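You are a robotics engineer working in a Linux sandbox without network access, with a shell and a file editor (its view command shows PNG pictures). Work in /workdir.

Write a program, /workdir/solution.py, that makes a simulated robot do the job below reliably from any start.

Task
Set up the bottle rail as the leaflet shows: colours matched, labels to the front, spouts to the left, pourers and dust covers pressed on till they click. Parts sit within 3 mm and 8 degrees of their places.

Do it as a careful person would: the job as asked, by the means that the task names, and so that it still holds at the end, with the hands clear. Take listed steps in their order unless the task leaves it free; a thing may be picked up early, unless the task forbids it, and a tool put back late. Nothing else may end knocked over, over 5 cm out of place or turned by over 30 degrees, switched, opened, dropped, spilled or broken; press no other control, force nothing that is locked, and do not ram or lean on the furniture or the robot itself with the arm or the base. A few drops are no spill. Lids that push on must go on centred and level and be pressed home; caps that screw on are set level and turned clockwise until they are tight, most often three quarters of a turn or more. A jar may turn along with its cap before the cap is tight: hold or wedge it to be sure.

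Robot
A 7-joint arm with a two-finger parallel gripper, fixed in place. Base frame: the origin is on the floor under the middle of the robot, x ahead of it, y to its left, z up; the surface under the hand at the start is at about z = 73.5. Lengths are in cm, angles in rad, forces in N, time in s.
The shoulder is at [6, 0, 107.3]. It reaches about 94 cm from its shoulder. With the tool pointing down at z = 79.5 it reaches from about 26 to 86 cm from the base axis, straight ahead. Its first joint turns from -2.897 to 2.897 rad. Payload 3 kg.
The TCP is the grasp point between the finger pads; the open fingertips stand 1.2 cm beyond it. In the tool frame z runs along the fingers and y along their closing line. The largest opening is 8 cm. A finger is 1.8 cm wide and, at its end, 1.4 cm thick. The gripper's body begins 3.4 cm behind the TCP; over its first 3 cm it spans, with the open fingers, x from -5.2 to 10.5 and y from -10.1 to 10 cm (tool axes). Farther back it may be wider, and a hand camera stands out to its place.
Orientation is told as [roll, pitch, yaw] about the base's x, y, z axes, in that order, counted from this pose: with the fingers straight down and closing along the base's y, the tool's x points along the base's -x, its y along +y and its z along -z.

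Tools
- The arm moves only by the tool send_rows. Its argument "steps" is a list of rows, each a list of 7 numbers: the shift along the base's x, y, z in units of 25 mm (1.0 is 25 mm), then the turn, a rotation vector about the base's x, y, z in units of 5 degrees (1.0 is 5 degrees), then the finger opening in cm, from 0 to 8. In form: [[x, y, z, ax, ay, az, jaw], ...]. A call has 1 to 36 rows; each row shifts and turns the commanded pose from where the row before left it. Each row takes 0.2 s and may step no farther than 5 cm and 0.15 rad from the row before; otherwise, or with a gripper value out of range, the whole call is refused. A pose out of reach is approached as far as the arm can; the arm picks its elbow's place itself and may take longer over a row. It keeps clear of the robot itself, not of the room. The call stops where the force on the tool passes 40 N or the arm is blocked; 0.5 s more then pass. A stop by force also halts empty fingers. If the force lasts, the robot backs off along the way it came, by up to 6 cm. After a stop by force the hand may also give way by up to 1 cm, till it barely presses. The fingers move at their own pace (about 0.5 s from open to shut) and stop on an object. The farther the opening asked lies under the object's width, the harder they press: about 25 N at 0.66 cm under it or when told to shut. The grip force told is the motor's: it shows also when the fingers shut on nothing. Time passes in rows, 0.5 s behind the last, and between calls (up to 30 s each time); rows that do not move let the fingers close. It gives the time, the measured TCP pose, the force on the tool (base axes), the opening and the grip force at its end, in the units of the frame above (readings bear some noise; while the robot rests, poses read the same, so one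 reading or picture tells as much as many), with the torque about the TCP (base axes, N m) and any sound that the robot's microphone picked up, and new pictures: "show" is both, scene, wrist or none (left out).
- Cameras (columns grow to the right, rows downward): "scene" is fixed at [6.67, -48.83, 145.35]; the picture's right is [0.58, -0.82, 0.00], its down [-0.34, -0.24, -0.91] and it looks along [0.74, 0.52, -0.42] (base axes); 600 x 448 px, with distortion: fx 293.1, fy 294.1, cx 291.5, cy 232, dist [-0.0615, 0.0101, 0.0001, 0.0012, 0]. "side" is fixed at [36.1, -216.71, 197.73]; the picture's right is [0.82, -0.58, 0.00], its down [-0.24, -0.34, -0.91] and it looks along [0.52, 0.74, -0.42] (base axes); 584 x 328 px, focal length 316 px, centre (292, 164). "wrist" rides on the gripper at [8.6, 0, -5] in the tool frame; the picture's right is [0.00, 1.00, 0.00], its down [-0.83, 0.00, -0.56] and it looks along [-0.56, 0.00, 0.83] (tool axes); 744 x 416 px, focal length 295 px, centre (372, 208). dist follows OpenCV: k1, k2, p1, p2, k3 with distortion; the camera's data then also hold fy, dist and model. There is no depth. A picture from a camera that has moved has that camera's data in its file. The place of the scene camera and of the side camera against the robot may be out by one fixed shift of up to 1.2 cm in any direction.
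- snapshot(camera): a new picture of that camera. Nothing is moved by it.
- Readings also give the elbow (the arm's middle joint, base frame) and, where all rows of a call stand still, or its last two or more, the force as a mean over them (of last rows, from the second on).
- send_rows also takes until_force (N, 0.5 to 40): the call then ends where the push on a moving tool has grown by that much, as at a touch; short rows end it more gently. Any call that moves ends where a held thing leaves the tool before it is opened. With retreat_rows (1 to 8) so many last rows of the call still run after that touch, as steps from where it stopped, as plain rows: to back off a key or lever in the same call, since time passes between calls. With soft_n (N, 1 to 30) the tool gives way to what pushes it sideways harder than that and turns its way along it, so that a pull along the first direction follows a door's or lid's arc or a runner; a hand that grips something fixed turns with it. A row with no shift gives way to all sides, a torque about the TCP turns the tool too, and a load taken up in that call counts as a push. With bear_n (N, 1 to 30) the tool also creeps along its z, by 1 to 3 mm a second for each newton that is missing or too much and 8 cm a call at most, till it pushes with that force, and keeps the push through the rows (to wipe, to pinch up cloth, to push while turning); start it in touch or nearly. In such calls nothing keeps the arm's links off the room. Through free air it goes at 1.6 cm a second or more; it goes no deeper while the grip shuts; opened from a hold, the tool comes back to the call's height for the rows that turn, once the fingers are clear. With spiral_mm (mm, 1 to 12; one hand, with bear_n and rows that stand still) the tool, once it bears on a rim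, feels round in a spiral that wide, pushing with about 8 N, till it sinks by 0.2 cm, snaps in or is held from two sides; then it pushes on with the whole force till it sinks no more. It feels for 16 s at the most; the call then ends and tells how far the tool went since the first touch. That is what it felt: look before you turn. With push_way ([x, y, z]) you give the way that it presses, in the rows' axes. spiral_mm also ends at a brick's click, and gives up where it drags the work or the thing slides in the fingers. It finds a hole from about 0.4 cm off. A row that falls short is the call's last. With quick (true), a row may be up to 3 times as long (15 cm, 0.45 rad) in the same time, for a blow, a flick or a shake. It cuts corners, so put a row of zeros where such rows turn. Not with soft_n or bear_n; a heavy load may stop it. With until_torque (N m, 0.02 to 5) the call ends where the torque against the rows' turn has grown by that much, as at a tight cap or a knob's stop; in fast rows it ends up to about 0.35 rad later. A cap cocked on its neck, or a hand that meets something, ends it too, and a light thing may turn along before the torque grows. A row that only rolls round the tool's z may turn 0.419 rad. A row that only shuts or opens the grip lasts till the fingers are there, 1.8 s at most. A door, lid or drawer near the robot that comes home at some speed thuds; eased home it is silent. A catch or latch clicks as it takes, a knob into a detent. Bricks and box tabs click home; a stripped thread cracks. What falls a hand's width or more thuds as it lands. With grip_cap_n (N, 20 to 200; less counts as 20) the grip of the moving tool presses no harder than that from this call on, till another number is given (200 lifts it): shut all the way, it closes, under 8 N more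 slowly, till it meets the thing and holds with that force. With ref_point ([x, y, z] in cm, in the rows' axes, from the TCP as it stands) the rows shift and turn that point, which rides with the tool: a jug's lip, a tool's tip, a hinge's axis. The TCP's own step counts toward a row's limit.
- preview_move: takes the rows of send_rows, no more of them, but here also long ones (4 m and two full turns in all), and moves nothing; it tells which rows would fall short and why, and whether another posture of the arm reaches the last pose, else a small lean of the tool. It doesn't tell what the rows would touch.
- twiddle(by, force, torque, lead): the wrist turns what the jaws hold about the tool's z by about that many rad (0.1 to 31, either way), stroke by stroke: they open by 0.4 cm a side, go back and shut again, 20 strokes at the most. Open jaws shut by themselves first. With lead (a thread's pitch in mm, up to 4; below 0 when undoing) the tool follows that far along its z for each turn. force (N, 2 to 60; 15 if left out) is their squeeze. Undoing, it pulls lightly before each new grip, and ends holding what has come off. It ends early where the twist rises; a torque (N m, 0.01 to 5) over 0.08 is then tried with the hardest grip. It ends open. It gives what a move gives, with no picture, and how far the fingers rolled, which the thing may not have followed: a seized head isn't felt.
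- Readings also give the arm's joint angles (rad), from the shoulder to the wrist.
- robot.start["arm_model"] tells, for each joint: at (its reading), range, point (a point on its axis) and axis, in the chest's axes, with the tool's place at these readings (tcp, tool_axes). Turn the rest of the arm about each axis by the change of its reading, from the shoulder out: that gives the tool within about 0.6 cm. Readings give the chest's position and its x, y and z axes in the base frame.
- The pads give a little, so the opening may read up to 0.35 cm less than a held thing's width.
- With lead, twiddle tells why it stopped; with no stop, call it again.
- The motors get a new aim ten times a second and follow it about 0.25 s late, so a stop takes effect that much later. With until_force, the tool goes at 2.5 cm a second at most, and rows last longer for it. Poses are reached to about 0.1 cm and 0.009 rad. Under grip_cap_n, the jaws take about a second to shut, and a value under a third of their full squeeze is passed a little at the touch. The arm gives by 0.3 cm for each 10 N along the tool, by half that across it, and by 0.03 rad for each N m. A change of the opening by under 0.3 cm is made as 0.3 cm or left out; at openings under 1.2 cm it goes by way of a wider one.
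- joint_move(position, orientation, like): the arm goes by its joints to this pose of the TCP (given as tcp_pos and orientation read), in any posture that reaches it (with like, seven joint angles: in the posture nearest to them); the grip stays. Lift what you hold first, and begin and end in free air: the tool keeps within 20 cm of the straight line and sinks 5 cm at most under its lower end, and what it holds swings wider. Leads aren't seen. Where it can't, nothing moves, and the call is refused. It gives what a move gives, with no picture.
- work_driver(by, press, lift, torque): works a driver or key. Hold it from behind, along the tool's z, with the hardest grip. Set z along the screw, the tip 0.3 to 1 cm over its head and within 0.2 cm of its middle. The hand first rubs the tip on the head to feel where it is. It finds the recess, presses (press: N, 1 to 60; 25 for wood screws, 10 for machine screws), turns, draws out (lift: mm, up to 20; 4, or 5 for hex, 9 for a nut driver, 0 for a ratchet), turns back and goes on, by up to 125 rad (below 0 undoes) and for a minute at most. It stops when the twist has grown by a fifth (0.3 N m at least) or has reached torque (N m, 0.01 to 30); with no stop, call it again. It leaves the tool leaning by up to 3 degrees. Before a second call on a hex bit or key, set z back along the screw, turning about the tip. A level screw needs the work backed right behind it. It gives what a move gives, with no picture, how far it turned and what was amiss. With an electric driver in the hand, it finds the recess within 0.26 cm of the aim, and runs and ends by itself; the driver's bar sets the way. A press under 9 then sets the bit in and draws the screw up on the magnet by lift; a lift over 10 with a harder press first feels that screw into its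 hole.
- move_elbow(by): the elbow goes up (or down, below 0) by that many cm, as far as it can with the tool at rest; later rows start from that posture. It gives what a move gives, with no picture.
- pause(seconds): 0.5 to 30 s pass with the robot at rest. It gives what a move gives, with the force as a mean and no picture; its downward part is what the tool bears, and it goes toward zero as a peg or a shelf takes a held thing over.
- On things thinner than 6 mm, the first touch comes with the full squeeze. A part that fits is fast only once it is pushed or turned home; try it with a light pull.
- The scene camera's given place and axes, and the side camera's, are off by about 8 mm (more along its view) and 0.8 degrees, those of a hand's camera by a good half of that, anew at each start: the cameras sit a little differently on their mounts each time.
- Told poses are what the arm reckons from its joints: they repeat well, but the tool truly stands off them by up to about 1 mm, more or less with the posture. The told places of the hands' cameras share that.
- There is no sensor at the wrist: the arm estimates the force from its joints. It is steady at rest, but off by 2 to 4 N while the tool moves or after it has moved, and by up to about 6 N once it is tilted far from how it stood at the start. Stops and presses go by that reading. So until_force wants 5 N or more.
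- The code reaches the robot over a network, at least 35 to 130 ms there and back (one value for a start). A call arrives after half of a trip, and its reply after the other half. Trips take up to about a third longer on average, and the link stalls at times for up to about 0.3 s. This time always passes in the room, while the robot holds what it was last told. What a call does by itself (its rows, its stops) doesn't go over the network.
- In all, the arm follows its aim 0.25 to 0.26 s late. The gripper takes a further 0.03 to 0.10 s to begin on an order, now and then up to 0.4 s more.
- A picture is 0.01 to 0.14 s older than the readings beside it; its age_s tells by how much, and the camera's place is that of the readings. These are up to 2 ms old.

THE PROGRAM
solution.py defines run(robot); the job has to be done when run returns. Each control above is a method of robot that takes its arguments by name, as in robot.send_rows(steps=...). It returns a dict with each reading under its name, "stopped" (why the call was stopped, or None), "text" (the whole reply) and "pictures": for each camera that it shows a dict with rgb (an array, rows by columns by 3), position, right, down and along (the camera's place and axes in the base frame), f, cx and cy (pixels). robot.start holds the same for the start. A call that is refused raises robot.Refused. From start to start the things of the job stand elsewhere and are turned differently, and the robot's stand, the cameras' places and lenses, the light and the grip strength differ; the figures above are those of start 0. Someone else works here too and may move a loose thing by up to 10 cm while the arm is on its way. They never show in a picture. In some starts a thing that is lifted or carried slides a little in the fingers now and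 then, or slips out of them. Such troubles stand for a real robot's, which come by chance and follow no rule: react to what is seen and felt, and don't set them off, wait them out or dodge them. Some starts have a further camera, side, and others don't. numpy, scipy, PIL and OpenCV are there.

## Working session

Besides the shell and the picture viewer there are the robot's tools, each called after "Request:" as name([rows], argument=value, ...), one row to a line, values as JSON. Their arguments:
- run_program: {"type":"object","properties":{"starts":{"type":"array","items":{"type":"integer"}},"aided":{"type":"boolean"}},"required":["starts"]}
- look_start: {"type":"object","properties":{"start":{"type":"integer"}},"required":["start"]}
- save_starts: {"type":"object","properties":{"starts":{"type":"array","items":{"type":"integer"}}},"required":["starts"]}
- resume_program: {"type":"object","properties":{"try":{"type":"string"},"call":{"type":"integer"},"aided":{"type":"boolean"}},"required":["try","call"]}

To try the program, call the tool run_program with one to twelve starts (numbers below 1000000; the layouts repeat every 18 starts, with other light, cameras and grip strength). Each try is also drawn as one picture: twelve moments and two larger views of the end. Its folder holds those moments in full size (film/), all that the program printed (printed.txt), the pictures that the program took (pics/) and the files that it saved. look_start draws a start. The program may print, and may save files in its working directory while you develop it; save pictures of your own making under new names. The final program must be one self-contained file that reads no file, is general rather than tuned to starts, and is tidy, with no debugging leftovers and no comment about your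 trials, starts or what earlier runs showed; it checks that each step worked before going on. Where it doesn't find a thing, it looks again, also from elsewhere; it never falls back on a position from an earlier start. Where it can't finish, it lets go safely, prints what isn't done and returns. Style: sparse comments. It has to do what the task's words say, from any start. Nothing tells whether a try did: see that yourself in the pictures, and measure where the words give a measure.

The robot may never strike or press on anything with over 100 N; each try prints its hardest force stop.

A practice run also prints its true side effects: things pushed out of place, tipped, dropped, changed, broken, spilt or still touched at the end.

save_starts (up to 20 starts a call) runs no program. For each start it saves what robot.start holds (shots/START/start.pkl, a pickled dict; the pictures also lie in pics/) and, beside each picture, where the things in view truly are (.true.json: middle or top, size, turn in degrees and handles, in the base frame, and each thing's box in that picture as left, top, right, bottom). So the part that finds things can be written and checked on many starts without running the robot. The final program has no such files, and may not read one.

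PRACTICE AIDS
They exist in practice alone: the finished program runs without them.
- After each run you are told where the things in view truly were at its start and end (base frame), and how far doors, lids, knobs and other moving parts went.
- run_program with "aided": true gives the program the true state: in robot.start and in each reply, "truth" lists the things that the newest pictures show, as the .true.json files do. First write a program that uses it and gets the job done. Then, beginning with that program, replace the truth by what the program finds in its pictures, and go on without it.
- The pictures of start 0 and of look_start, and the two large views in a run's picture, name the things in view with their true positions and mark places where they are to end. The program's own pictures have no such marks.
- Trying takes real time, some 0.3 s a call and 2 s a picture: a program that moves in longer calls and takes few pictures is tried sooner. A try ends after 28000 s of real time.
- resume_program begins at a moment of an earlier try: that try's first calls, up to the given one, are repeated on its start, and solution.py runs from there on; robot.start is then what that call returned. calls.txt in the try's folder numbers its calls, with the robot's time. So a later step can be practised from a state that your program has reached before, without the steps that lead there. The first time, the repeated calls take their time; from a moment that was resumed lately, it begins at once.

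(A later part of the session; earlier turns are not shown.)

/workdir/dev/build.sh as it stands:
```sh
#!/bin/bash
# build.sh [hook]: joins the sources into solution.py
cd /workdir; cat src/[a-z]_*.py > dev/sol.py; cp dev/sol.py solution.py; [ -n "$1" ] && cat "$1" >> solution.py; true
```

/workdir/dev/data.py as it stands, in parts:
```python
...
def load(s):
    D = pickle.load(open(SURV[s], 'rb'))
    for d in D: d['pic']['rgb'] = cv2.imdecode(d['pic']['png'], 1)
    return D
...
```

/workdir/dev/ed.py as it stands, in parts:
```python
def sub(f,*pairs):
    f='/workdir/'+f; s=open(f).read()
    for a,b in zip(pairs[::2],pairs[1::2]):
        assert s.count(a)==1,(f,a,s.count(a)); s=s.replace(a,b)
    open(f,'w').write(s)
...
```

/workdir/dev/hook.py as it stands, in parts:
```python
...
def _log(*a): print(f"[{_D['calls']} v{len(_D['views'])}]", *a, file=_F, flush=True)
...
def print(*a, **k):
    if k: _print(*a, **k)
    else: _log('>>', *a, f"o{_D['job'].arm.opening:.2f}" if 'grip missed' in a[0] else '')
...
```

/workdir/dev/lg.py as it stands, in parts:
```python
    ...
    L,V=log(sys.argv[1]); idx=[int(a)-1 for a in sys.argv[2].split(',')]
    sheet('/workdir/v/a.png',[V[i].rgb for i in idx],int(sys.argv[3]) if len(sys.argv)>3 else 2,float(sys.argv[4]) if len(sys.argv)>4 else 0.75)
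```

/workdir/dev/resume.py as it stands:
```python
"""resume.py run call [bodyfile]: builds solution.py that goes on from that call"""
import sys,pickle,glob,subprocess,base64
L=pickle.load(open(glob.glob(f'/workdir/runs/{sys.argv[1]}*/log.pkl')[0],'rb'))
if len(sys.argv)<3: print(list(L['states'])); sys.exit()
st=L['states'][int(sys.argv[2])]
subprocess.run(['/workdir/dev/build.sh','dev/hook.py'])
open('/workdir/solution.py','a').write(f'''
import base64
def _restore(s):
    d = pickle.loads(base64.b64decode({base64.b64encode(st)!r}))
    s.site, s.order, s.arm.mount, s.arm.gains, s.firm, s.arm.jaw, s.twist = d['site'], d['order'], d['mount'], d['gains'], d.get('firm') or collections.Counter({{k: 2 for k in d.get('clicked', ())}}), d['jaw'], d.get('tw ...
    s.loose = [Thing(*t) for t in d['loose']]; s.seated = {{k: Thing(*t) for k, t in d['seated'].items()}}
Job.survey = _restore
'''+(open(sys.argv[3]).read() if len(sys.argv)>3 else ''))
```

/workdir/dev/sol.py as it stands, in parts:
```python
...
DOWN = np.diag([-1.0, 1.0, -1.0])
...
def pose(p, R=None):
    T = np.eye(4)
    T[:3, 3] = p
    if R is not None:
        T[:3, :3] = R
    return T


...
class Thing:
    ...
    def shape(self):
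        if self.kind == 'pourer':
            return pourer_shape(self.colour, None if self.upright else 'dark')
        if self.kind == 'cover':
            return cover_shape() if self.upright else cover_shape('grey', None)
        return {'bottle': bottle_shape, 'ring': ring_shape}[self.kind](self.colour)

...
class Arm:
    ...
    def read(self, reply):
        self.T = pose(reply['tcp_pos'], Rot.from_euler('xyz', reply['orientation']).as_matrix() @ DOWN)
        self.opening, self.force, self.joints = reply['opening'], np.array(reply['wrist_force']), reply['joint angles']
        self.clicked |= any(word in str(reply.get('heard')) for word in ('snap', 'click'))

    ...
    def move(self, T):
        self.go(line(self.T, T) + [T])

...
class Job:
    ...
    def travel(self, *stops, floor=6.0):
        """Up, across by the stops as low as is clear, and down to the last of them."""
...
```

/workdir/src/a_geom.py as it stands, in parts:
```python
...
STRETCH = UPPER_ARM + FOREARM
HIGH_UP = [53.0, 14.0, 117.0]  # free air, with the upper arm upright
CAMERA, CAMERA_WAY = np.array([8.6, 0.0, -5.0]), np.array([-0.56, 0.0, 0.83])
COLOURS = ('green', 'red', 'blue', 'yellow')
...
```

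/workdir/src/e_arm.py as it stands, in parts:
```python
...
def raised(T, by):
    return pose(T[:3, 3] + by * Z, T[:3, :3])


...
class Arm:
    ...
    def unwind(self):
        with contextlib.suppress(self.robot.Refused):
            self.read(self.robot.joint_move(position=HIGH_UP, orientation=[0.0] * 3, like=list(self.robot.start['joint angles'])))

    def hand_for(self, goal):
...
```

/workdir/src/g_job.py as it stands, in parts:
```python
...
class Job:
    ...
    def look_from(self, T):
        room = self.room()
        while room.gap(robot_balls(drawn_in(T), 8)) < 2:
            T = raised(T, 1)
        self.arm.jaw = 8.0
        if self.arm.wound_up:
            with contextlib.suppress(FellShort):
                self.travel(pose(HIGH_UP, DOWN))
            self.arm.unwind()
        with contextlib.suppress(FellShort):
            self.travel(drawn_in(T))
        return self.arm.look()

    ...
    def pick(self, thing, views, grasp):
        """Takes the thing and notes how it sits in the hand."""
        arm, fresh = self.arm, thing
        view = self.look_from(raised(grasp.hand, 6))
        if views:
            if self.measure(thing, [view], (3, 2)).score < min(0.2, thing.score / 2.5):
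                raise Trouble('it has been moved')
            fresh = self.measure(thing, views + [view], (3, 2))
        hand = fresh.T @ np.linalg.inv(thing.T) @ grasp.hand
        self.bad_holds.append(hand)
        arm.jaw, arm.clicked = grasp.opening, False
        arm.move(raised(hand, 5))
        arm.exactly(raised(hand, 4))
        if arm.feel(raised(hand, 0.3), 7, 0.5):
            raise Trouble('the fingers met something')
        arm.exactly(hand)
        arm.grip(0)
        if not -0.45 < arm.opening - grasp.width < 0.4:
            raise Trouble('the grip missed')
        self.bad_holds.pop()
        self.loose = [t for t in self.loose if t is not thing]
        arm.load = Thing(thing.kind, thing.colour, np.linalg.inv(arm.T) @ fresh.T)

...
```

Request:
resume_program(try="runs/023_start153", call=593)

```text
start 153: the program crashed; ended at 1031 s after 2 calls; force stops 0; side effects: none; picture: runs/025_start153/film.png
truly, at the start (base frame, cm): house gin bottle middle [69.0, -13.0, 82.6], turned -78.0 degrees; green neck ring middle [66.0, 59.8, 75.0], turned 74.0 degrees; house rum bottle middle [60.5, -8.0, 82.6], turned -110.0 degrees; red neck ring middle [70.5, 49.8, 75.0], turned -67.0 degrees; house vodka bottle middle [69.0, -3.0, 82.6], turned -65.0 degrees; blue neck ring middle [73.0, 41.8, 75.0], turned 119.0 degrees; house tequila bottle middle [60.5, -18.0, 82.6], turned -98.0 degrees; yellow neck ring middle [62.7, 51.5, 75.0], turned 167.0 degrees; green pourer middle [52.5, 47.0, 78.2], turned -50.0 degrees; dust cover middle [51.0, 8.0, 76.9], turned -90.0 degrees; red pourer middle [51.0, 32.0, 78.2], turned -150.0 degrees; dust cover middle [51.0, 1.0, 76.9], turned -90.0 degrees; blue pourer middle [53.7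, 58.0, 76.0], turned 30.0 degrees; dust cover middle [51.0, -6.0, 76.9], turned -90.0 degrees; yellow pourer middle [55.8, 35.2, 76.0], turned -57.0 degrees; dust cover middle [51.0, -13.0, 76.9], turned -90.0 degrees
truly, at the end (base frame, cm): house gin bottle middle [71.8, 29.6, 83.2], turned -89.0 degrees; green neck ring middle [71.9, 29.6, 88.3], turned 54.0 degrees; house rum bottle middle [71.9, 22.6, 83.2], turned -90.0 degrees; red neck ring middle [71.9, 22.5, 88.3], turned -83.0 degrees; house vodka bottle middle [71.9, 15.4, 83.2], turned -93.0 degrees; blue neck ring middle [72.0, 15.4, 88.3], turned 120.0 degrees; house tequila bottle middle [72.0, 8.5, 83.2], turned -90.0 degrees; yellow neck ring middle [72.1, 8.6, 88.3], turned 167.0 degrees; green pourer middle [71.8, 29.6, 93.5], turned -90.0 degrees; dust cover middle [51.0, 8.0, 76.9], turned -90.0 degrees; red pourer middle [71.9, 22.6, 93.5], turned -91.0 degrees; dust cover middle [51.0, 1.0, 76.9], turned -90.0 degrees; blue pourer middle [71.9, 15.4, 93.5], turned -89.0 degrees; dust cover middle [51.0, -6.0, 76.9], turned -90.0 degrees; yellow pourer middle [72.0, 8.5, 93.6], turned 142.0 degrees; dust cover middle [51.0, -13.0, 76.9], turned -90.0 degrees
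Traceback (most recent call last):
  File "solution.py", line 1420, in run
    try: _run(_Spy(robot))
         ~~~~^^^^^^^^^^^^^
  File "solution.py", line 1441, in _run
    r = jm((64, 14, 116), good); _log(r['text'][:200])
                                      ~^^^^^^^^
TypeError: 'NoneType' object is not subscriptable
```

```bash
cd /workdir; cut -c1-230 runs/025*/log.txt
```

```text
[1 v0]    ! send_rows  ['out of reach, approached as far as the arm can'] None [71.73, 8.47, 106.49] F [0.3, -0.4, -0.3] o 7.96 [ 0.27  0.42 -0.41  1.63 -2.21 -0.56  2.08]
[1 v0] up [ 0.27  0.42 -0.41  1.63 -2.21 -0.56  2.08] [ 71.73   8.47 106.49]
[1 v0] refused it found no way there; nothing moved
[1 v0] cpu 0
```

```bash
cd /workdir/dev; cat > /tmp/body.py <<'E'
def _run(robot):
    job = Job(robot); _restore(job); arm = job.arm
    def show(t): _log(t, np.array(arm.joints), arm.T[:3, 3])
    def jm(p, like, o=(0, 0, 0)):
        try:
            r = robot.joint_move(position=list(p), orientation=list(o), like=like); arm.read(r); show(f'jm {p} {r["clock"]:.0f}'); return r
        except robot.Refused as e: _log('refused', p, str(e)[:200])
    good = [0.25, 0.3, 0, 1.5, 0, 1.3, 0.25]
    with contextlib.suppress(FellShort): job.travel(pose((64, 14, 116), DOWN))
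    for p in ((64, 14, 110), (60, 14, 116), (53, 14, 117)):
        if jm(p, good): break
    jm((64, 14, 116), good)
    arm.read(robot.pause(seconds=2)); show('pause')
    arm.read(robot.move_elbow(by=10)); show('elbow')
    for like in ([1.9, -0.4, -1.9, 1.5, 0, 1.3, 0.25], [2.8, -0.3, -2.6, 1.5, 0, 1.3, 0.25], [-2.6, -0.3, 2.8, 1.5, 0, 1.3, 0.25]):
        jm((64, 14, 116), like); jm((64, 14, 116), good)
        arm.move(pose((52, 5, 104), DOWN)); show('in'); arm.move(pose((64, 14, 116), DOWN)); show('out')
E
python3 resume.py 023_start153 529 /tmp/body.py
```

```text
(no output)
```

Request:
resume_program(try="runs/023_start153", call=593)

```text
start 153: the program ran to its end; ended at 1079 s after 17 calls; force stops 0; side effects: none; picture: runs/026_start153/film.png
truly, at the start (base frame, cm): house gin bottle middle [69.0, -13.0, 82.6], turned -78.0 degrees; green neck ring middle [66.0, 59.8, 75.0], turned 74.0 degrees; house rum bottle middle [60.5, -8.0, 82.6], turned -110.0 degrees; red neck ring middle [70.5, 49.8, 75.0], turned -67.0 degrees; house vodka bottle middle [69.0, -3.0, 82.6], turned -65.0 degrees; blue neck ring middle [73.0, 41.8, 75.0], turned 119.0 degrees; house tequila bottle middle [60.5, -18.0, 82.6], turned -98.0 degrees; yellow neck ring middle [62.7, 51.5, 75.0], turned 167.0 degrees; green pourer middle [52.5, 47.0, 78.2], turned -50.0 degrees; dust cover middle [51.0, 8.0, 76.9], turned -90.0 degrees; red pourer middle [51.0, 32.0, 78.2], turned -150.0 degrees; dust cover middle [51.0, 1.0, 76.9], turned -90.0 degrees; blue pourer middle [53.7, 58.0, 76.0], turned 30.0 degrees; dust cover middle [51.0, -6.0, 76.9], turned -90.0 degrees; yellow pourer middle [55.8, 35.2, 76.0], turned -57.0 degrees; dust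 cover middle [51.0, -13.0, 76.9], turned -90.0 degrees
truly, at the end (base frame, cm): house gin bottle middle [71.8, 29.6, 83.2], turned -89.0 degrees; green neck ring middle [71.9, 29.6, 88.3], turned 54.0 degrees; house rum bottle middle [71.9, 22.6, 83.2], turned -90.0 degrees; red neck ring middle [71.9, 22.5, 88.3], turned -83.0 degrees; house vodka bottle middle [71.9, 15.4, 83.2], turned -93.0 degrees; blue neck ring middle [72.0, 15.4, 88.3], turned 120.0 degrees; house tequila bottle middle [72.0, 8.5, 83.2], turned -90.0 degrees; yellow neck ring middle [72.1, 8.6, 88.3], turned 167.0 degrees; green pourer middle [71.8, 29.6, 93.5], turned -90.0 degrees; dust cover middle [51.0, 8.0, 76.9], turned -90.0 degrees; red pourer middle [71.9, 22.6, 93.5], turned -91.0 degrees; dust cover middle [51.0, 1.0, 76.9], turned -90.0 degrees; blue pourer middle [71.9, 15.4, 93.5], turned -89.0 degrees; dust cover middle [51.0, -6.0, 76.9], turned -90.0 degrees; yellow pourer middle [72.0, 8.5, 93.6], turned 142.0 degrees; dust cover middle [51.0, -13.0, 76.9], turned -90.0 degrees
```

```bash
cd /workdir; cut -c1-130 runs/026*/log.txt | sed 's/  */ /g'
```

```text
[1 v0] ! send_rows ['out of reach, approached as far as the arm can'] None [71.73, 8.47, 106.49] F [0.3, -0.4, -0.3] o 7.96 [ 
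[2 v0] jm (64, 14, 110) 1035 [ 0.26 0.13 -0.03 1.83 0.01 1.18 0.23] [ 63.95 14.03 110.06]
[3 v0] jm (64, 14, 116) 1036 [ 0.26 0.11 -0.03 1.7 0.01 1.33 0.24] [ 63.98 14.03 115.99]
[4 v0] pause [ 0.26 0.11 -0.03 1.7 0.01 1.33 0.24] [ 63.96 14.03 116.02]
[5 v0] ! move_elbow ['out of reach, approached as far as the arm can'] None [63.96, 14.03, 116.02] F [0.8, 0.4, -0.6] o 7.96 [
[5 v0] elbow [ 0.26 0.11 -0.03 1.7 0.01 1.33 0.24] [ 63.96 14.03 116.02]
[6 v0] jm (64, 14, 116) 1044 [ 2.21 -0.35 -1.8 1.69 -0.35 1.38 0.47] [ 63.97 14. 115.98]
[7 v0] jm (64, 14, 116) 1048 [ 0.37 0.11 -0.14 1.7 0.01 1.33 0.22] [ 63.99 13.96 116.02]
[8 v0] in [ 0.23 -0.22 -0.12 2.4 -0.03 0.96 0.14] [ 52.01 5.02 104.05]
[9 v0] out [ 0.28 0.11 -0.05 1.7 0.01 1.33 0.23] [ 64.06 14.06 115.96]
[10 v0] jm (64, 14, 116) 1056 [ 2.7 -0.14 -2.42 1.7 -0.1 1.34 0.3 ] [ 64.05 14.03 116. ]
[11 v0] jm (64, 14, 116) 1061 [ 0.34 0.11 -0.11 1.71 0.01 1.33 0.23] [ 64. 14.03 115.98]
[12 v0] in [ 0.27 -0.22 -0.16 2.4 -0.04 0.96 0.14] [ 51.97 4.98 103.97]
[13 v0] out [ 0.33 0.11 -0.09 1.7 0.01 1.33 0.23] [ 63.98 13.97 116.01]
[14 v0] jm (64, 14, 116) 1070 [-2.42 -0.12 2.63 1.71 0.06 1.32 0.19] [ 63.98 13.97 115.99]
[15 v0] jm (64, 14, 116) 1075 [ 0.21 0.11 0.03 1.7 -0. 1.33 0.24] [ 64. 14.01 115.97]
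[16 v0] in [ 0.23 -0.22 -0.12 2.4 -0.03 0.96 0.13] [ 52. 5. 104.]
[17 v0] out [ 0.28 0.11 -0.05 1.7 0.01 1.33 0.23] [ 63.95 14. 116.03]
[17 v0] cpu 0
```

```bash
cd /workdir/dev; python3 - <<'E'
from ed import *
sub('src/a_geom.py',"HIGH_UP = [53.0, 14.0, 117.0]  # free air, with the upper arm upright\n",
"HIGH_UP = ([64.0, 14.0, 112.0], [64.0, 14.0, 116.0], [60.0, 14.0, 116.0], [53.0, 14.0, 117.0])\nEASY_POSTURE = [0.25, 0.3, 0.0, 1.5, 0.0, 1.3, 0.25]\n")
sub('src/e_arm.py',"""        with contextlib.suppress(self.robot.Refused):
            self.read(self.robot.joint_move(position=HIGH_UP, orientation=[0.0] * 3, like=list(self.robot.start['joint angles'])))
""","""        for position in HIGH_UP:
            with contextlib.suppress(self.robot.Refused):
                self.read(self.robot.joint_move(position=position, orientation=[0.0] * 3, like=EASY_POSTURE))
                break
""")
sub('src/g_job.py',"pose(HIGH_UP, DOWN)","pose(HIGH_UP[0], DOWN)","        arm.move(raised(hand, 5))\n","        self.travel(raised(hand, 5))\n")
import cv2
im=cv2.imread('/workdir/runs/023_start110/film.png'); print(im.shape)
h=im.shape[0]; cv2.imwrite('/workdir/v/a.png',im[int(h*0.55):])
E
./build.sh dev/hook.py; ls ../shots/0 ../shots/0/pics | head -20; python3 -c "
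import json,glob
f=glob.glob('/workdir/shots/0/pics/*scene*.true.json')[0]; d=json.load(open(f)); d=d if isinstance(d,list) else d.get('things',d)
print(d[:2]); print({k for t in d for k in t}); print([t['name'] for t in d])"
```

```text
(1000, 1280, 3)
../shots/0:
pics
start.pkl

../shots/0/pics:
000_scene.json
000_scene.png
000_scene.true.json
000_side.json
000_side.png
000_side.true.json
000_wrist.json
000_wrist.png
000_wrist.true.json
[{'name': 'house gin bottle', 'centre': [69.0, -13.0, 82.6], 'size': [5.4, 5.4, 16.5], 'yaw': -78.0, 'tilt': 0, 'foot_top_z': [74.4, 90.9], 'box': [307, 294, 325, 333]}, {'name': 'green neck ring', 'centre': [60.2, 44.5, 75.0], 'size': [4.2, 4.2, 1.2], 'yaw': 33.0, 'tilt': 0, 'foot_top_z': [74.4, 75.6], 'box': [178, 285, 190, 294]}]
{'foot_top_z', 'tilt', 'size', 'box', 'centre', 'yaw', 'name'}
['house gin bottle', 'green neck ring', 'house rum bottle', 'red neck ring', 'house vodka bottle', 'blue neck ring', 'house tequila bottle', 'yellow neck ring', 'green pourer', 'dust cover', 'red pourer', 'dust cover', 'blue pourer', 'dust cover', 'yellow pourer', 'dust cover']
```

View /workdir/v/a.png

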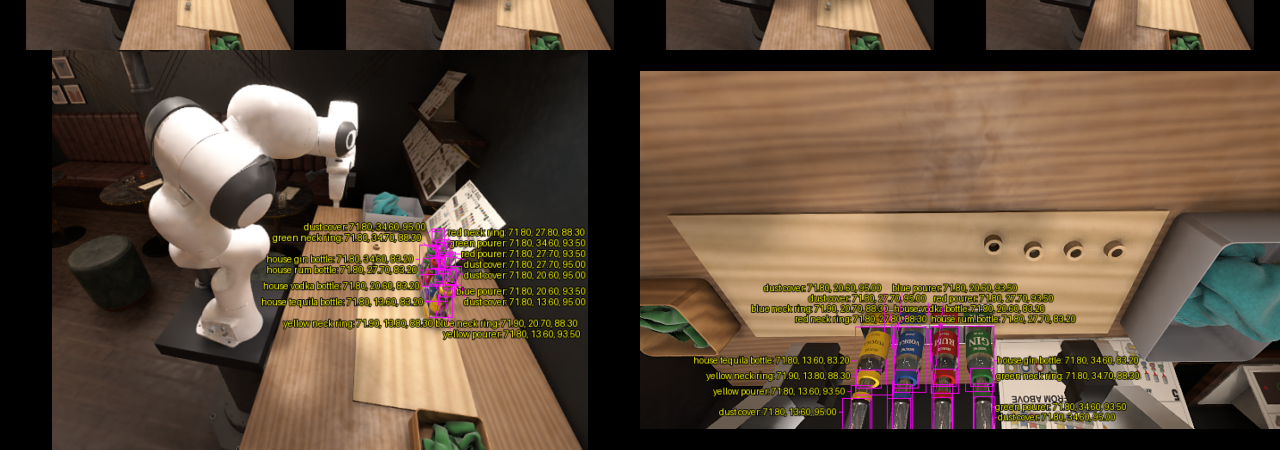

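```bash
cd /workdir; wc -l src/*.py; cat src/g_job.py
```

```text
   74 src/a_geom.py
  127 src/b_view.py
  171 src/c_fit.py
  185 src/d_find.py
  140 src/e_arm.py
  162 src/f_plan.py
  483 src/g_job.py
 1342 total
# ---------------------------------------------------------------- the job

KINDS = ('bottle', 'ring', 'pourer', 'cover')
BOARD_TOP, POCKET_FLOOR = 74.4, 0.5
# Height of each part's origin over the bottle's foot, and how far above that it first meets its seat.
SEAT = {'bottle': 0.0, 'ring': 13.4, 'pourer': 17.07, 'cover': 17.6}
ENTRY = {'bottle': 4.2, 'ring': 3.7, 'pourer': 1.6, 'cover': 4.6}
# Places to look from, in the rail's frame: x, y, z, yaw, pitch.
LEFT = ((-14, -2, 31, 0, 0), (-12, 9, 26, 0, -22), (-6, 15, 28, -45, 10), (-16, 27, 25, 0, 0), (-10, 21, 25, 0, 30),
        (-10, 21, 26, 45, 10), (-12, 27, 26, 90, 0), (-6, 17, 28, 135, 0), (-10, 23, 28, 180, -10))
FRONT = ((-6, 3, 28, 90, -20), (-20, -27, 22, 90, -10), (-20, -22, 22, 0, -10), (-14, -3, 22, 0, -15))
RIGHT = ((-7, -9, 27, -80, 15), (-18, -28, 25, 0, 15), (-7, -47, 27, 90, 15), (1, -29, 27, 165, -5))
TABLE = tuple((-28, y, 26, yaw, -10) for y in (-40, -15, 10, 35) for yaw in (0, 130))
SWEEP = {'bottle': RIGHT, 'ring': LEFT, 'pourer': LEFT, 'cover': FRONT}


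class Job:
    def __init__(self, robot):
        self.arm = Arm(robot)
        self.site, self.order = None, COLOURS
        self.loose, self.seated = [], {}
        self.firm = collections.Counter()  # 2 for a part that has clicked, 1 for each full push without a click
        self.twist = {}  # of each pourer against its bottle
        self.mishap, self.bad_holds = None, []

    # ---- moving

    def room(self, *without):
        return Room(self.site, [t for t in self.loose + list(self.seated.values()) if t not in without])

    def travel(self, *stops, floor=6.0):
        """Up, across by the stops as low as is clear, and down to the last of them."""
        arm, room, goal = self.arm, self.room(), stops[-1]
        step = 3.0 if arm.load else 4.0
        way = [arm.T] + [T for a, b in zip((arm.T,) + stops, stops) for T in line(a, b, step)]
        if norm(goal[:2, 3] - arm.T[:2, 3]) < 4:
            floor = 0.0
        for height in np.arange(max(arm.T[2, 3], goal[2, 3]), 135):
            across = [drawn_in(raised(T, height - T[2, 3])) for T in way]
            if all(room.gap(robot_balls(T, max(arm.opening, arm.jaw), arm.load), floor) > 1.5 for T in across):
                break
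        arm.go(line(arm.T, across[0], step) + across + across[-1:] + line(across[-1], goal, step) + [goal])

    def look_from(self, T):
        room = self.room()
        while room.gap(robot_balls(drawn_in(T), 8)) < 2:
            T = raised(T, 1)
        self.arm.jaw = 8.0
        if self.arm.wound_up:
            with contextlib.suppress(FellShort):
                self.travel(pose(HIGH_UP[0], DOWN))
            self.arm.unwind()
        with contextlib.suppress(FellShort):
            self.travel(drawn_in(T))
        return self.arm.look()

    def look_at(self, point, ways):
        """Pictures with the point in their middle, each from as near a yaw, pitch and distance as the arm can get."""
        room, views = self.room(), []
        for yaw, pitch, far in ways:
            for turn, farther, tip in itertools.product((0, 25, -25, 50, -50), (0, 4, 9), (0, -12, 15, -25, -40)):
                R = tool(yaw + turn, pitch + tip)
                T = pose(point - R @ (CAMERA + (far + farther) * CAMERA_WAY), R)
                if in_reach(T, 1.5) and room.gap(robot_balls(T, 8)) >= 2:
                    views.append(self.look_from(T))
                    break
        return views

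    def sweep(self, places):
        return [self.look_from(self.site @ pose(p[:3], tool(*p[3:]))) for p in places]

    # ---- finding

    def survey(self):
        """Finds the rail, sets the camera's mount and colours right, and finds the parts."""
        arm = self.arm
        for x, y in ((60, 19), (62, 5), (62, 33), (52, 19), (68, -10)):
            arm.move(pose((x, y, 100), tool(0, 25)))
            first = arm.look()
            rail, order, score = find_rail([first], BOARD_TOP)
            if score > 0.5:
                break
        else:
            raise Trouble('the rail is not in sight')
        self.site, self.order = pose([*rail[:2, 3], BOARD_TOP], rail[:3, :3] @ spin(Z, 180)), order
        views = {places: self.sweep(places) for places in (LEFT, FRONT, RIGHT)}
        every = [first, *itertools.chain(*views.values())]
        arm.mount = calibrate(every)
        board = place(self.site, corners(np.arange(-25, -6, 2), np.arange(-8, 10, 2), (0,)))
        colour = np.median(np.log(np.concatenate([v.sample('image', v.px(board))[v.sees(board)] for v in every]) + 1), 0)
        arm.gains = np.exp(BOARD_TINT - colour + colour[1]).astype(np.float32)
        for view in every:
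            view.adjust(arm.mount, arm.gains)
        facing = [v for v in every if (v.o - rail[:3, 3]) @ rail[:3, 0] > 10]
        rail, _ = fit(rail_shape(self.order), rail, facing, (1, 1, 0.5, 0, 0, 5), WIDE)
        self.site = rail @ pose(0, spin(Z, 180))
        for kind in ('bottle', 'ring', 'cover'):
            self.search(views[SWEEP[kind]], [kind], 2)
        missing = [kind for kind in KINDS if sum(t.kind == kind for t in self.loose) < len(COLOURS)]
        self.search(every, missing)

    def search(self, views, kinds=KINDS, margin=20):
        """Adds what the views show to the loose things; a good sight of a part replaces an older one near it."""
        area, found = Area(self.site, margin), []
        for colour in self.order:
            if 'bottle' in kinds and ('bottle', colour) not in self.seated:
                found += find_bottles(views, colour, area)
            if {'ring', 'pourer'} & set(kinds) and ('pourer', colour) not in self.seated:
                found += find_rings_and_pourers(views, colour, area)
        if 'cover' in kinds:
            found += find_covers(views, area)
        for new in found:
            rivals = [t for t in self.loose if (t.kind, t.colour) == (new.kind, new.colour)
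                      and (new.colour or norm(t.middle - new.middle) < 2.6)]
            if (new.kind, new.colour) not in self.seated and all(
                    t not in found and new.score >= min(0.45, t.score) and norm(t.p - new.p) < 13 for t in rivals):
                self.loose = [t for t in self.loose if t not in rivals] + [new]

    def seat(self, kind, colour):
        T = self.site @ pose((0, (1.5 - self.order.index(colour)) * PITCH, POCKET_FLOOR), spin(Z, 180))
        if kind != 'bottle':
            T = pose([*self.seated['bottle', colour].p[:2], T[2, 3]], self.seated['bottle', colour].T[:3, :3] @ spin(Z, -90))
        return raised(T, SEAT[kind])

    def over_rail(self, thing):
        x, y, _ = place(np.linalg.inv(self.site), thing.p)
        return abs(x) < 2.5 and abs(y) < 13

    def at_seat(self, thing, colour):
        return norm(thing.p[:2] - self.seat(thing.kind, colour)[:2, 3]) < 2.5

    def measure(self, thing, views, reaches=WIDE):
        free = self.over_rail(thing) and thing.kind != 'pourer'
        thing = thing.refit(views, reaches, (1, 1, 0.5, 0, 0, 25 * (thing.kind == 'bottle')) if free else None)
        if thing.kind == 'pourer' and thing.upright and len(views) > 1:
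            direction, margin = spout_direction(views, thing.p)
            thing.T, thing.sure = pose(thing.p, spin(Z, direction)), margin > 0.3
        return thing

    def inspect(self, thing):
        """Looks closely at a thing, from more sides if in doubt; gives it as it is now, and the views."""
        out, guesses = heading(thing.p - SHOULDER), [thing]
        if thing.kind == 'bottle':
            looks = [[(thing.direction + 180 + side, 15, 24) for side in sides] for sides in ((45, -45), (0, 20))]
            guesses += [Thing('bottle', thing.colour, thing.T @ pose(0, spin(Z, a))) for a in (20, -20, 45, -45)]
        elif not self.over_rail(thing):
            looks = [[(out + side, 0, 17) for side in sides] for sides in ((0, 90), (140, -50))]
            if not thing.upright and thing.kind == 'pourer':
                ground = Area(self.site, 0).under(thing.p)
                guesses += fallen('pourer', thing.colour, ground, (thing.direction, thing.direction + 180))
        elif thing.kind == 'pourer':
            looks = [[(yaw, 0, 17) for yaw in yaws] for yaws in ((125, 160, 195), (140, 180, 60))]
        else:
            looks = [[(yaw, 10 if thing.kind == 'ring' else 25, 20) for yaw in yaws] for yaws in ((0,), (30, -30))]
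        views = []
        for ways in looks:
            views += self.look_at(thing.middle, ways)
            fresh = max((self.measure(guess, views) for guess in guesses), key=lambda t: t.score)
            if fresh.score > 0.34 and fresh.sure:
                break
        return fresh, views

    def locate(self, kind, colour):
        """The part, freshly measured. If it isn't where it was, it is sought near there and then everywhere."""
        seat, spot = self.seat(kind, colour), None
        for places in ((), SWEEP[kind], LEFT + FRONT + RIGHT + TABLE, None):
            known = [t for t in self.loose if t.kind == kind and t.colour in (colour, None)
                     and (self.at_seat(t, colour) or not self.over_rail(t))]
            if known:
                thing = min(known, key=lambda t: norm(t.p - seat[:3, 3]) + 50 * (not t.upright))
                fresh, views = self.inspect(thing)
                self.loose.remove(thing)
                if fresh.score > (0.33 if not self.over_rail(thing) else 0.15 if self.firm[kind, colour] else 0.26):
                    self.loose.append(fresh)
                    return fresh, views
                spot = thing.p
            if places:
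                self.search(self.sweep(places))
            elif places == () and spot is not None:
                self.look_round(spot)
        raise Trouble('it is not in sight')

    def look_round(self, spot):
        out = heading(spot - SHOULDER)
        self.search(self.look_at(Area(self.site, 0).under(spot), [(out + side, 0, 27) for side in (-60, 10, 80, 150)]))

    # ---- planning

    def stack(self, colour):
        return [self.seated[kind, colour] for kind in KINDS if (kind, colour) in self.seated]

    def best_drop(self, room, held, opening, goals):
        """Cost and pose of the best of the goals for a thing held like that."""
        hands = [(cost, T, T @ np.linalg.inv(held)) for cost, T in goals]
        return min(((cost + strain(hand) + room.risk(hand, opening), T) for cost, T, hand in hands),
                   key=lambda g: g[0], default=(math.inf, np.eye(4)))

    def plan(self, thing, grasps, goals, ignored=()):
        """The best grasp that suits both the place of the thing and one of the goals, and that goal."""
        there = self.room(thing, *ignored)
        here = there if self.over_rail(thing) else self.room(thing)
        rated = [(g.cost + strain(g.hand) + here.risk(g.hand, g.opening)
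                  + 3 * sum(np.less(distance(g.hand, bad), (2, 25)).all() for bad in self.bad_holds), g) for g in grasps]
        plans = []
        for cost, grasp in sorted(rated, key=lambda g: g[0])[:16]:
            if cost < math.inf:
                held = np.linalg.inv(grasp.hand) @ thing.T
                more, goal = self.best_drop(there, held, grasp.opening, goals)
                plans.append((cost + more, grasp, goal, goal @ np.linalg.inv(held)))
        for cost, grasp, goal, hand in sorted(plans, key=lambda p: p[0]):
            above = drawn_in(raised(grasp.hand, 12))
            if cost < math.inf and self.arm.can_reach(above, grasp.hand, above, drawn_in(raised(hand, 6)), hand):
                return grasp, goal
        return None

    def seat_goals(self, thing, colour):
        seat = self.seat(thing.kind, colour)
        aimed = thing.kind == 'bottle' or thing.kind == 'pourer' and thing.upright
        return [(3 + abs(wrap(a)) / 20 if a and aimed else 0, seat @ pose(0, spin(Z, a))) for a in ROUND]

    def resting_goals(self, thing):
        """Free places on the board from which the thing can be taken again with ease."""
        room, goals = self.room(thing), []
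        for x, y, direction in itertools.product((-18, -15, -12, -9), range(-36, 40, 4), range(0, 360, 30)):
            goal = resting(thing.kind, thing.colour, place(self.site, (x, y, 0)), 0 if thing.upright else 90, direction)
            if room.gap(thing_balls(goal.kind, goal.T), -9) > 3:
                hand = next(seating_grasps(goal)).hand
                goals.append((norm(goal.p - thing.p) / 15 + strain(hand) + room.risk(hand, 7), goal.T))
        return sorted(goals, key=lambda g: g[0])[:60]

    # ---- handling

    def pick(self, thing, views, grasp):
        """Takes the thing and notes how it sits in the hand."""
        arm, fresh = self.arm, thing
        view = self.look_from(raised(grasp.hand, 6))
        if views:
            if self.measure(thing, [view], (3, 2)).score < min(0.2, thing.score / 2.5):
                raise Trouble('it has been moved')
            fresh = self.measure(thing, views + [view], (3, 2))
        hand = fresh.T @ np.linalg.inv(thing.T) @ grasp.hand
        self.bad_holds.append(hand)
        arm.jaw, arm.clicked = grasp.opening, False
        self.travel(raised(hand, 5))
        arm.exactly(raised(hand, 4))
        if arm.feel(raised(hand, 0.3), 7, 0.5):
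            raise Trouble('the fingers met something')
        arm.exactly(hand)
        arm.grip(0)
        if not -0.45 < arm.opening - grasp.width < 0.4:
            raise Trouble('the grip missed')
        self.bad_holds.pop()
        self.loose = [t for t in self.loose if t is not thing]
        arm.load = Thing(thing.kind, thing.colour, np.linalg.inv(arm.T) @ fresh.T)

    def check_load(self):
        """Looks how the load sits in the fingers now; it may have slid or swung."""
        load, hand, view = self.arm.load, self.arm.T, self.arm.look()
        shape = {'pourer': pourer_shape(load.colour, 'dark and near'), 'cover': cover_shape(None, None)}.get(load.kind, load.shape)
        fits = [(fit(shape, hand @ pose(0, spin(Y, swing)) @ load.T, [view], (0.3, 0.08, 0.3, 3, 3, 3), (24, 16) + WIDE, hand), swing)
                for swing in (0, 12, -12, 24, -24)]
        (T, counts), _ = max(fits, key=lambda f: merit(f[0][1]) - 0.15 * (f[1] != 0))
        if merit(counts) > 0.3:
            load.T = np.linalg.inv(hand) @ T
        return merit(counts)

    def insert(self, goal, colour):
        """Lowers the load onto its seat; where it meets a rim, it tries a little to the side."""
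        arm, kind, room = self.arm, self.arm.load.kind, self.room(*self.stack(colour))
        offsets = [r * spin(Z, a + 600 * r)[:, 0] for r in (0.15, 0.3) for a in range(0, 360, 72)]
        for count, offset in enumerate([0, 0] + offsets):
            if count < 2:
                self.check_load()
            hand = arm.hand_for(goal)
            hand[:3, 3] += offset
            if room.gap(robot_balls(hand, arm.opening)) < 0 or not in_reach(hand):
                raise Trouble('it sits askew in the fingers')
            if kind == 'cover':  # the spout's tip leans to the left
                aside = pose(hand[:3, 3] + 0.3 * self.site[:3, 1], hand[:3, :3])
                arm.exactly(raised(aside, ENTRY[kind] + 0.8))
                if not arm.feel(raised(aside, 2.0), 5):
                    arm.feel(raised(hand, 1.0), 5)
                    arm.feel(raised(hand, -0.8), 5)
            else:
                arm.exactly(raised(hand, ENTRY[kind] + 0.7))
                arm.feel(raised(hand, 0.45 if kind == 'pourer' else -0.8), 5)
            if arm.T[2, 3] - hand[2, 3] < 0.65:
                return
            arm.move(raised(arm.T, hand[2, 3] + ENTRY[kind] + 1.2 - arm.T[2, 3]))
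        raise Trouble('it does not go in')

    def press(self, colour):
        """Pushes down till a click is heard; a little inward too, as the arm gives way outward."""
        arm, touch = self.arm, self.arm.T
        way = -Z - 0.1 * unit((touch[:3, 3] - SHOULDER) * [1, 1, 0])
        for _ in range(14):
            if arm.clicked or arm.force[2] > 32:
                break
            arm.feel(pose(arm.T[:3, 3] + way * (0.35 if arm.force[2] < 22 else 0.2), arm.T[:3, :3]), 20, 0.2)
        self.firm[arm.load.kind, colour] += int(arm.force[2] > 32)
        while arm.force[2] > 6 and arm.T[2, 3] < touch[2, 3] + 0.5:
            arm.follow([raised(arm.T, 0.25)])

    def release(self, opening, colour=None):
        """Lets go, notes where the part was left and whether it has clicked, and lifts the hand off."""
        arm, load = self.arm, self.arm.load
        left = Thing(load.kind, load.colour, arm.T @ load.T)
        if colour and self.at_seat(left, colour):
            left.T = pose(self.seat(load.kind, colour)[:3, 3], spin(Z, left.direction))
        else:
            tilt = min(RESTS[load.kind], key=lambda tilt: abs(tilt - left.tilt))
            left = resting(load.kind, load.colour, Area(self.site, 0).under(left.p), tilt, left.direction)
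        if (load.kind, colour) not in self.seated:
            self.loose.append(left)
        arm.load = None
        arm.grip(opening)
        if colour and arm.clicked:
            self.firm[load.kind, colour] += 2
        arm.move(drawn_in(raised(arm.T, 7)))

    def bring(self, thing, goal, colour):
        """Carries the load to the front of its seat, over it, and in."""
        over = raised(self.arm.hand_for(goal), ENTRY[thing.kind] + 1.5)
        self.travel(pose(over[:3, 3] - 8 * self.site[:3, 0], over[:3, :3]), over)
        self.insert(goal, colour)
        if thing.kind == 'cover' and thing.upright:
            self.press(colour)

    def adjust(self, goal, down=-0.8):
        """Lifts the load a little off its seat, and sets it down again at the goal."""
        arm = self.arm
        arm.move(raised(arm.T, 0.3))
        arm.exactly(raised(arm.hand_for(goal), 0.3))
        arm.feel(raised(arm.hand_for(goal), down), 5)

    def put_down(self, goal):
        self.travel(raised(self.arm.hand_for(goal), 2), floor=0.5)
        self.arm.feel(raised(self.arm.hand_for(goal), -0.2), 5)

    # ---- the steps

    def in_place(self, thing, colour, go):
        seat = self.seat(thing.kind, colour)
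        off = thing.p - seat[:3, 3]
        if thing.kind == 'bottle':
            return abs(off[2]) < 0.45 and self.centred(thing, seat, go)
        return thing.upright and norm(off[:2]) < 0.6 and abs(off[2]) < 0.45 and (thing.kind == 'ring' or self.firm[thing.kind, colour] > 1)

    def centred(self, bottle, goal, go):
        """The first goes aim at better than the task asks."""
        shift, turn = norm(bottle.p[:2] - goal[:2, 3]), distance(bottle.T, goal)[1]
        return shift < 0.19 and turn < 3.5 if go < 3 else shift < 0.28 and turn < 6

    def advance(self, kind, colour, go):
        """One go at a part; True once it is seen in its place."""
        thing, views = self.locate(kind, colour)
        if self.in_place(thing, colour, go):
            self.loose.remove(thing)
            self.seated[kind, colour] = thing
            return True
        direct = self.plan(thing, seating_grasps(thing), self.seat_goals(thing, colour), self.stack(colour))
        plan = direct or not self.over_rail(thing) and self.plan(thing, shifting_grasps(thing), self.resting_goals(thing))
        if not plan:
            raise Trouble('there is no room to take it')
        grasp, goal = plan
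        self.pick(thing, views, grasp)
        if not direct:
            self.put_down(goal)
        elif not self.over_rail(thing):
            self.bring(thing, goal, colour)
        elif kind == 'pourer' and abs(wrap(thing.direction - heading(self.seat(kind, colour)[:3, 0]))) > 25:
            self.adjust(goal, 0.25)  # it can't be turned once it has clicked, so its aim is checked first
        else:
            self.adjust(goal)
            if kind in ('pourer', 'cover'):
                self.press(colour)
        self.release(grasp.opening, colour)
        return False

    def true_up(self, kind, colour, go):
        """Measures a fitted bottle anew; True if it stands right, else moves it back by the part on top."""
        stack = self.stack(colour)
        bottle, _ = self.inspect(stack[0])
        if bottle.score < 0.3:
            raise Trouble('the bottle is not in sight')
        twist = self.twist.setdefault(colour, wrap(stack[2].direction + 90 - bottle.direction))
        for part in stack:
            part.T = bottle.T @ pose(SEAT[part.kind] * Z, spin(Z, 0 if part.kind == 'bottle' else twist - 90))
        goal = self.seat(kind, colour) @ pose(0, spin(Z, -np.clip(twist / 2, -5, 5)))
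        if self.centred(bottle, goal, go):
            return True
        plan = self.plan(stack[-1], seating_grasps(stack[-1]), [(0, goal @ np.linalg.inv(bottle.T) @ stack[-1].T)], stack)
        if not plan:
            raise Trouble('there is no room to take it')
        self.pick(stack[-1], [], plan[0])
        self.adjust(plan[1])
        self.release(plan[0].opening, colour)
        return False

    def free_hand(self, colour):
        """Lets go of whatever is held, on its seat or on a free place, and lifts the hand clear."""
        arm = self.arm
        if arm.load:
            thing = Thing(arm.load.kind, arm.load.colour, arm.T @ arm.load.T)
            seat = self.seat(thing.kind, colour)
            if arm.empty:
                arm.load = None
                if self.at_seat(thing, colour) and (thing.kind, colour) not in self.seated:
                    self.loose.append(Thing(thing.kind, thing.colour, seat))
            elif self.at_seat(thing, colour) and thing.p[2] < seat[2, 3] + 0.65:
                self.release(arm.opening + 1.5, colour)
            else:
                cost, goal = self.best_drop(self.room(), arm.load.T, arm.opening + 1.5, self.resting_goals(thing))
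                if cost < math.inf:
                    self.put_down(goal)
                else:
                    self.travel(pose(place(self.site, (-14, 0, 20)), arm.T[:3, :3]))
                    arm.feel(raised(arm.T, -20), 5, 0.5)
                self.release(arm.opening + 1.5)
        if arm.jaw == 0:
            arm.grip(arm.opening + 1.5)
        with contextlib.suppress(FellShort):
            arm.follow([drawn_in(T) for T in line(arm.T, raised(arm.T, max(0.0, 104 - arm.T[2, 3])), 3)])

    def persist(self, step, kind, colour):
        """Repeats a step till it is done; after a mishap it frees the hand and looks round first."""
        complaints = collections.Counter()
        for go in range(12):
            try:
                if self.mishap is not None:
                    self.free_hand(self.mishap[1])
                    spot, self.mishap = self.mishap[0], None
                    self.look_round(spot)
                if step(kind, colour, go):
                    return True
            except Trouble as trouble:
                print(f'{colour} {kind}: {trouble}')
                self.mishap = self.arm.T[:3, 3], self.mishap[1] if self.mishap else colour
                complaints[str(trouble)] += 1
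                if complaints['it is not in sight'] + complaints['there is no room to take it'] > 1:
                    break
        return False

    def rank(self, kind, colour):
        """Standing parts go before lying ones, and near ones before those that they hide."""
        known = [t for t in self.loose if (t.kind, t.colour) == (kind, colour)]
        return (not known[0].upright, known[0].p[0]) if known else (True, math.inf)

    def assemble(self):
        """Goes through the leaflet's steps; gives what is not done."""
        for level, kind in enumerate(KINDS):
            for _ in range(2):
                due = [colour for colour in self.order if len(self.stack(colour)) == level]
                for colour in sorted(due, key=lambda c: self.rank(kind, c)):
                    if self.persist(self.advance, kind, colour) and kind == 'pourer':
                        self.persist(self.true_up, 'bottle', colour)
        undone = [f'{kind} for the {colour} place' for kind in KINDS for colour in self.order if (kind, colour) not in self.seated]
        for colour in self.order:
            if ('pourer', colour) in self.seated and not self.persist(self.true_up, 'bottle', colour):
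                undone.append(f'centring the {colour} bottle')
        return undone + [f'aiming the {colour} spout' for colour, twist in self.twist.items() if abs(twist) > 13]

    def withdraw(self, T):
        self.free_hand(self.mishap[1] if self.mishap else None)
        if self.site is not None:
            self.look_from(T)


def run(robot):
    job = Job(robot)
    rest, undone = job.arm.T, ['the whole job']
    try:
        job.survey()
        undone = job.assemble()
    except Trouble as trouble:
        print(trouble)
    for _ in range(3):
        try:
            job.withdraw(rest)
            break
        except Trouble as trouble:
            print(trouble)
    print('Not done: ' + ', '.join(undone) if undone else 'The rail is set up.')
```

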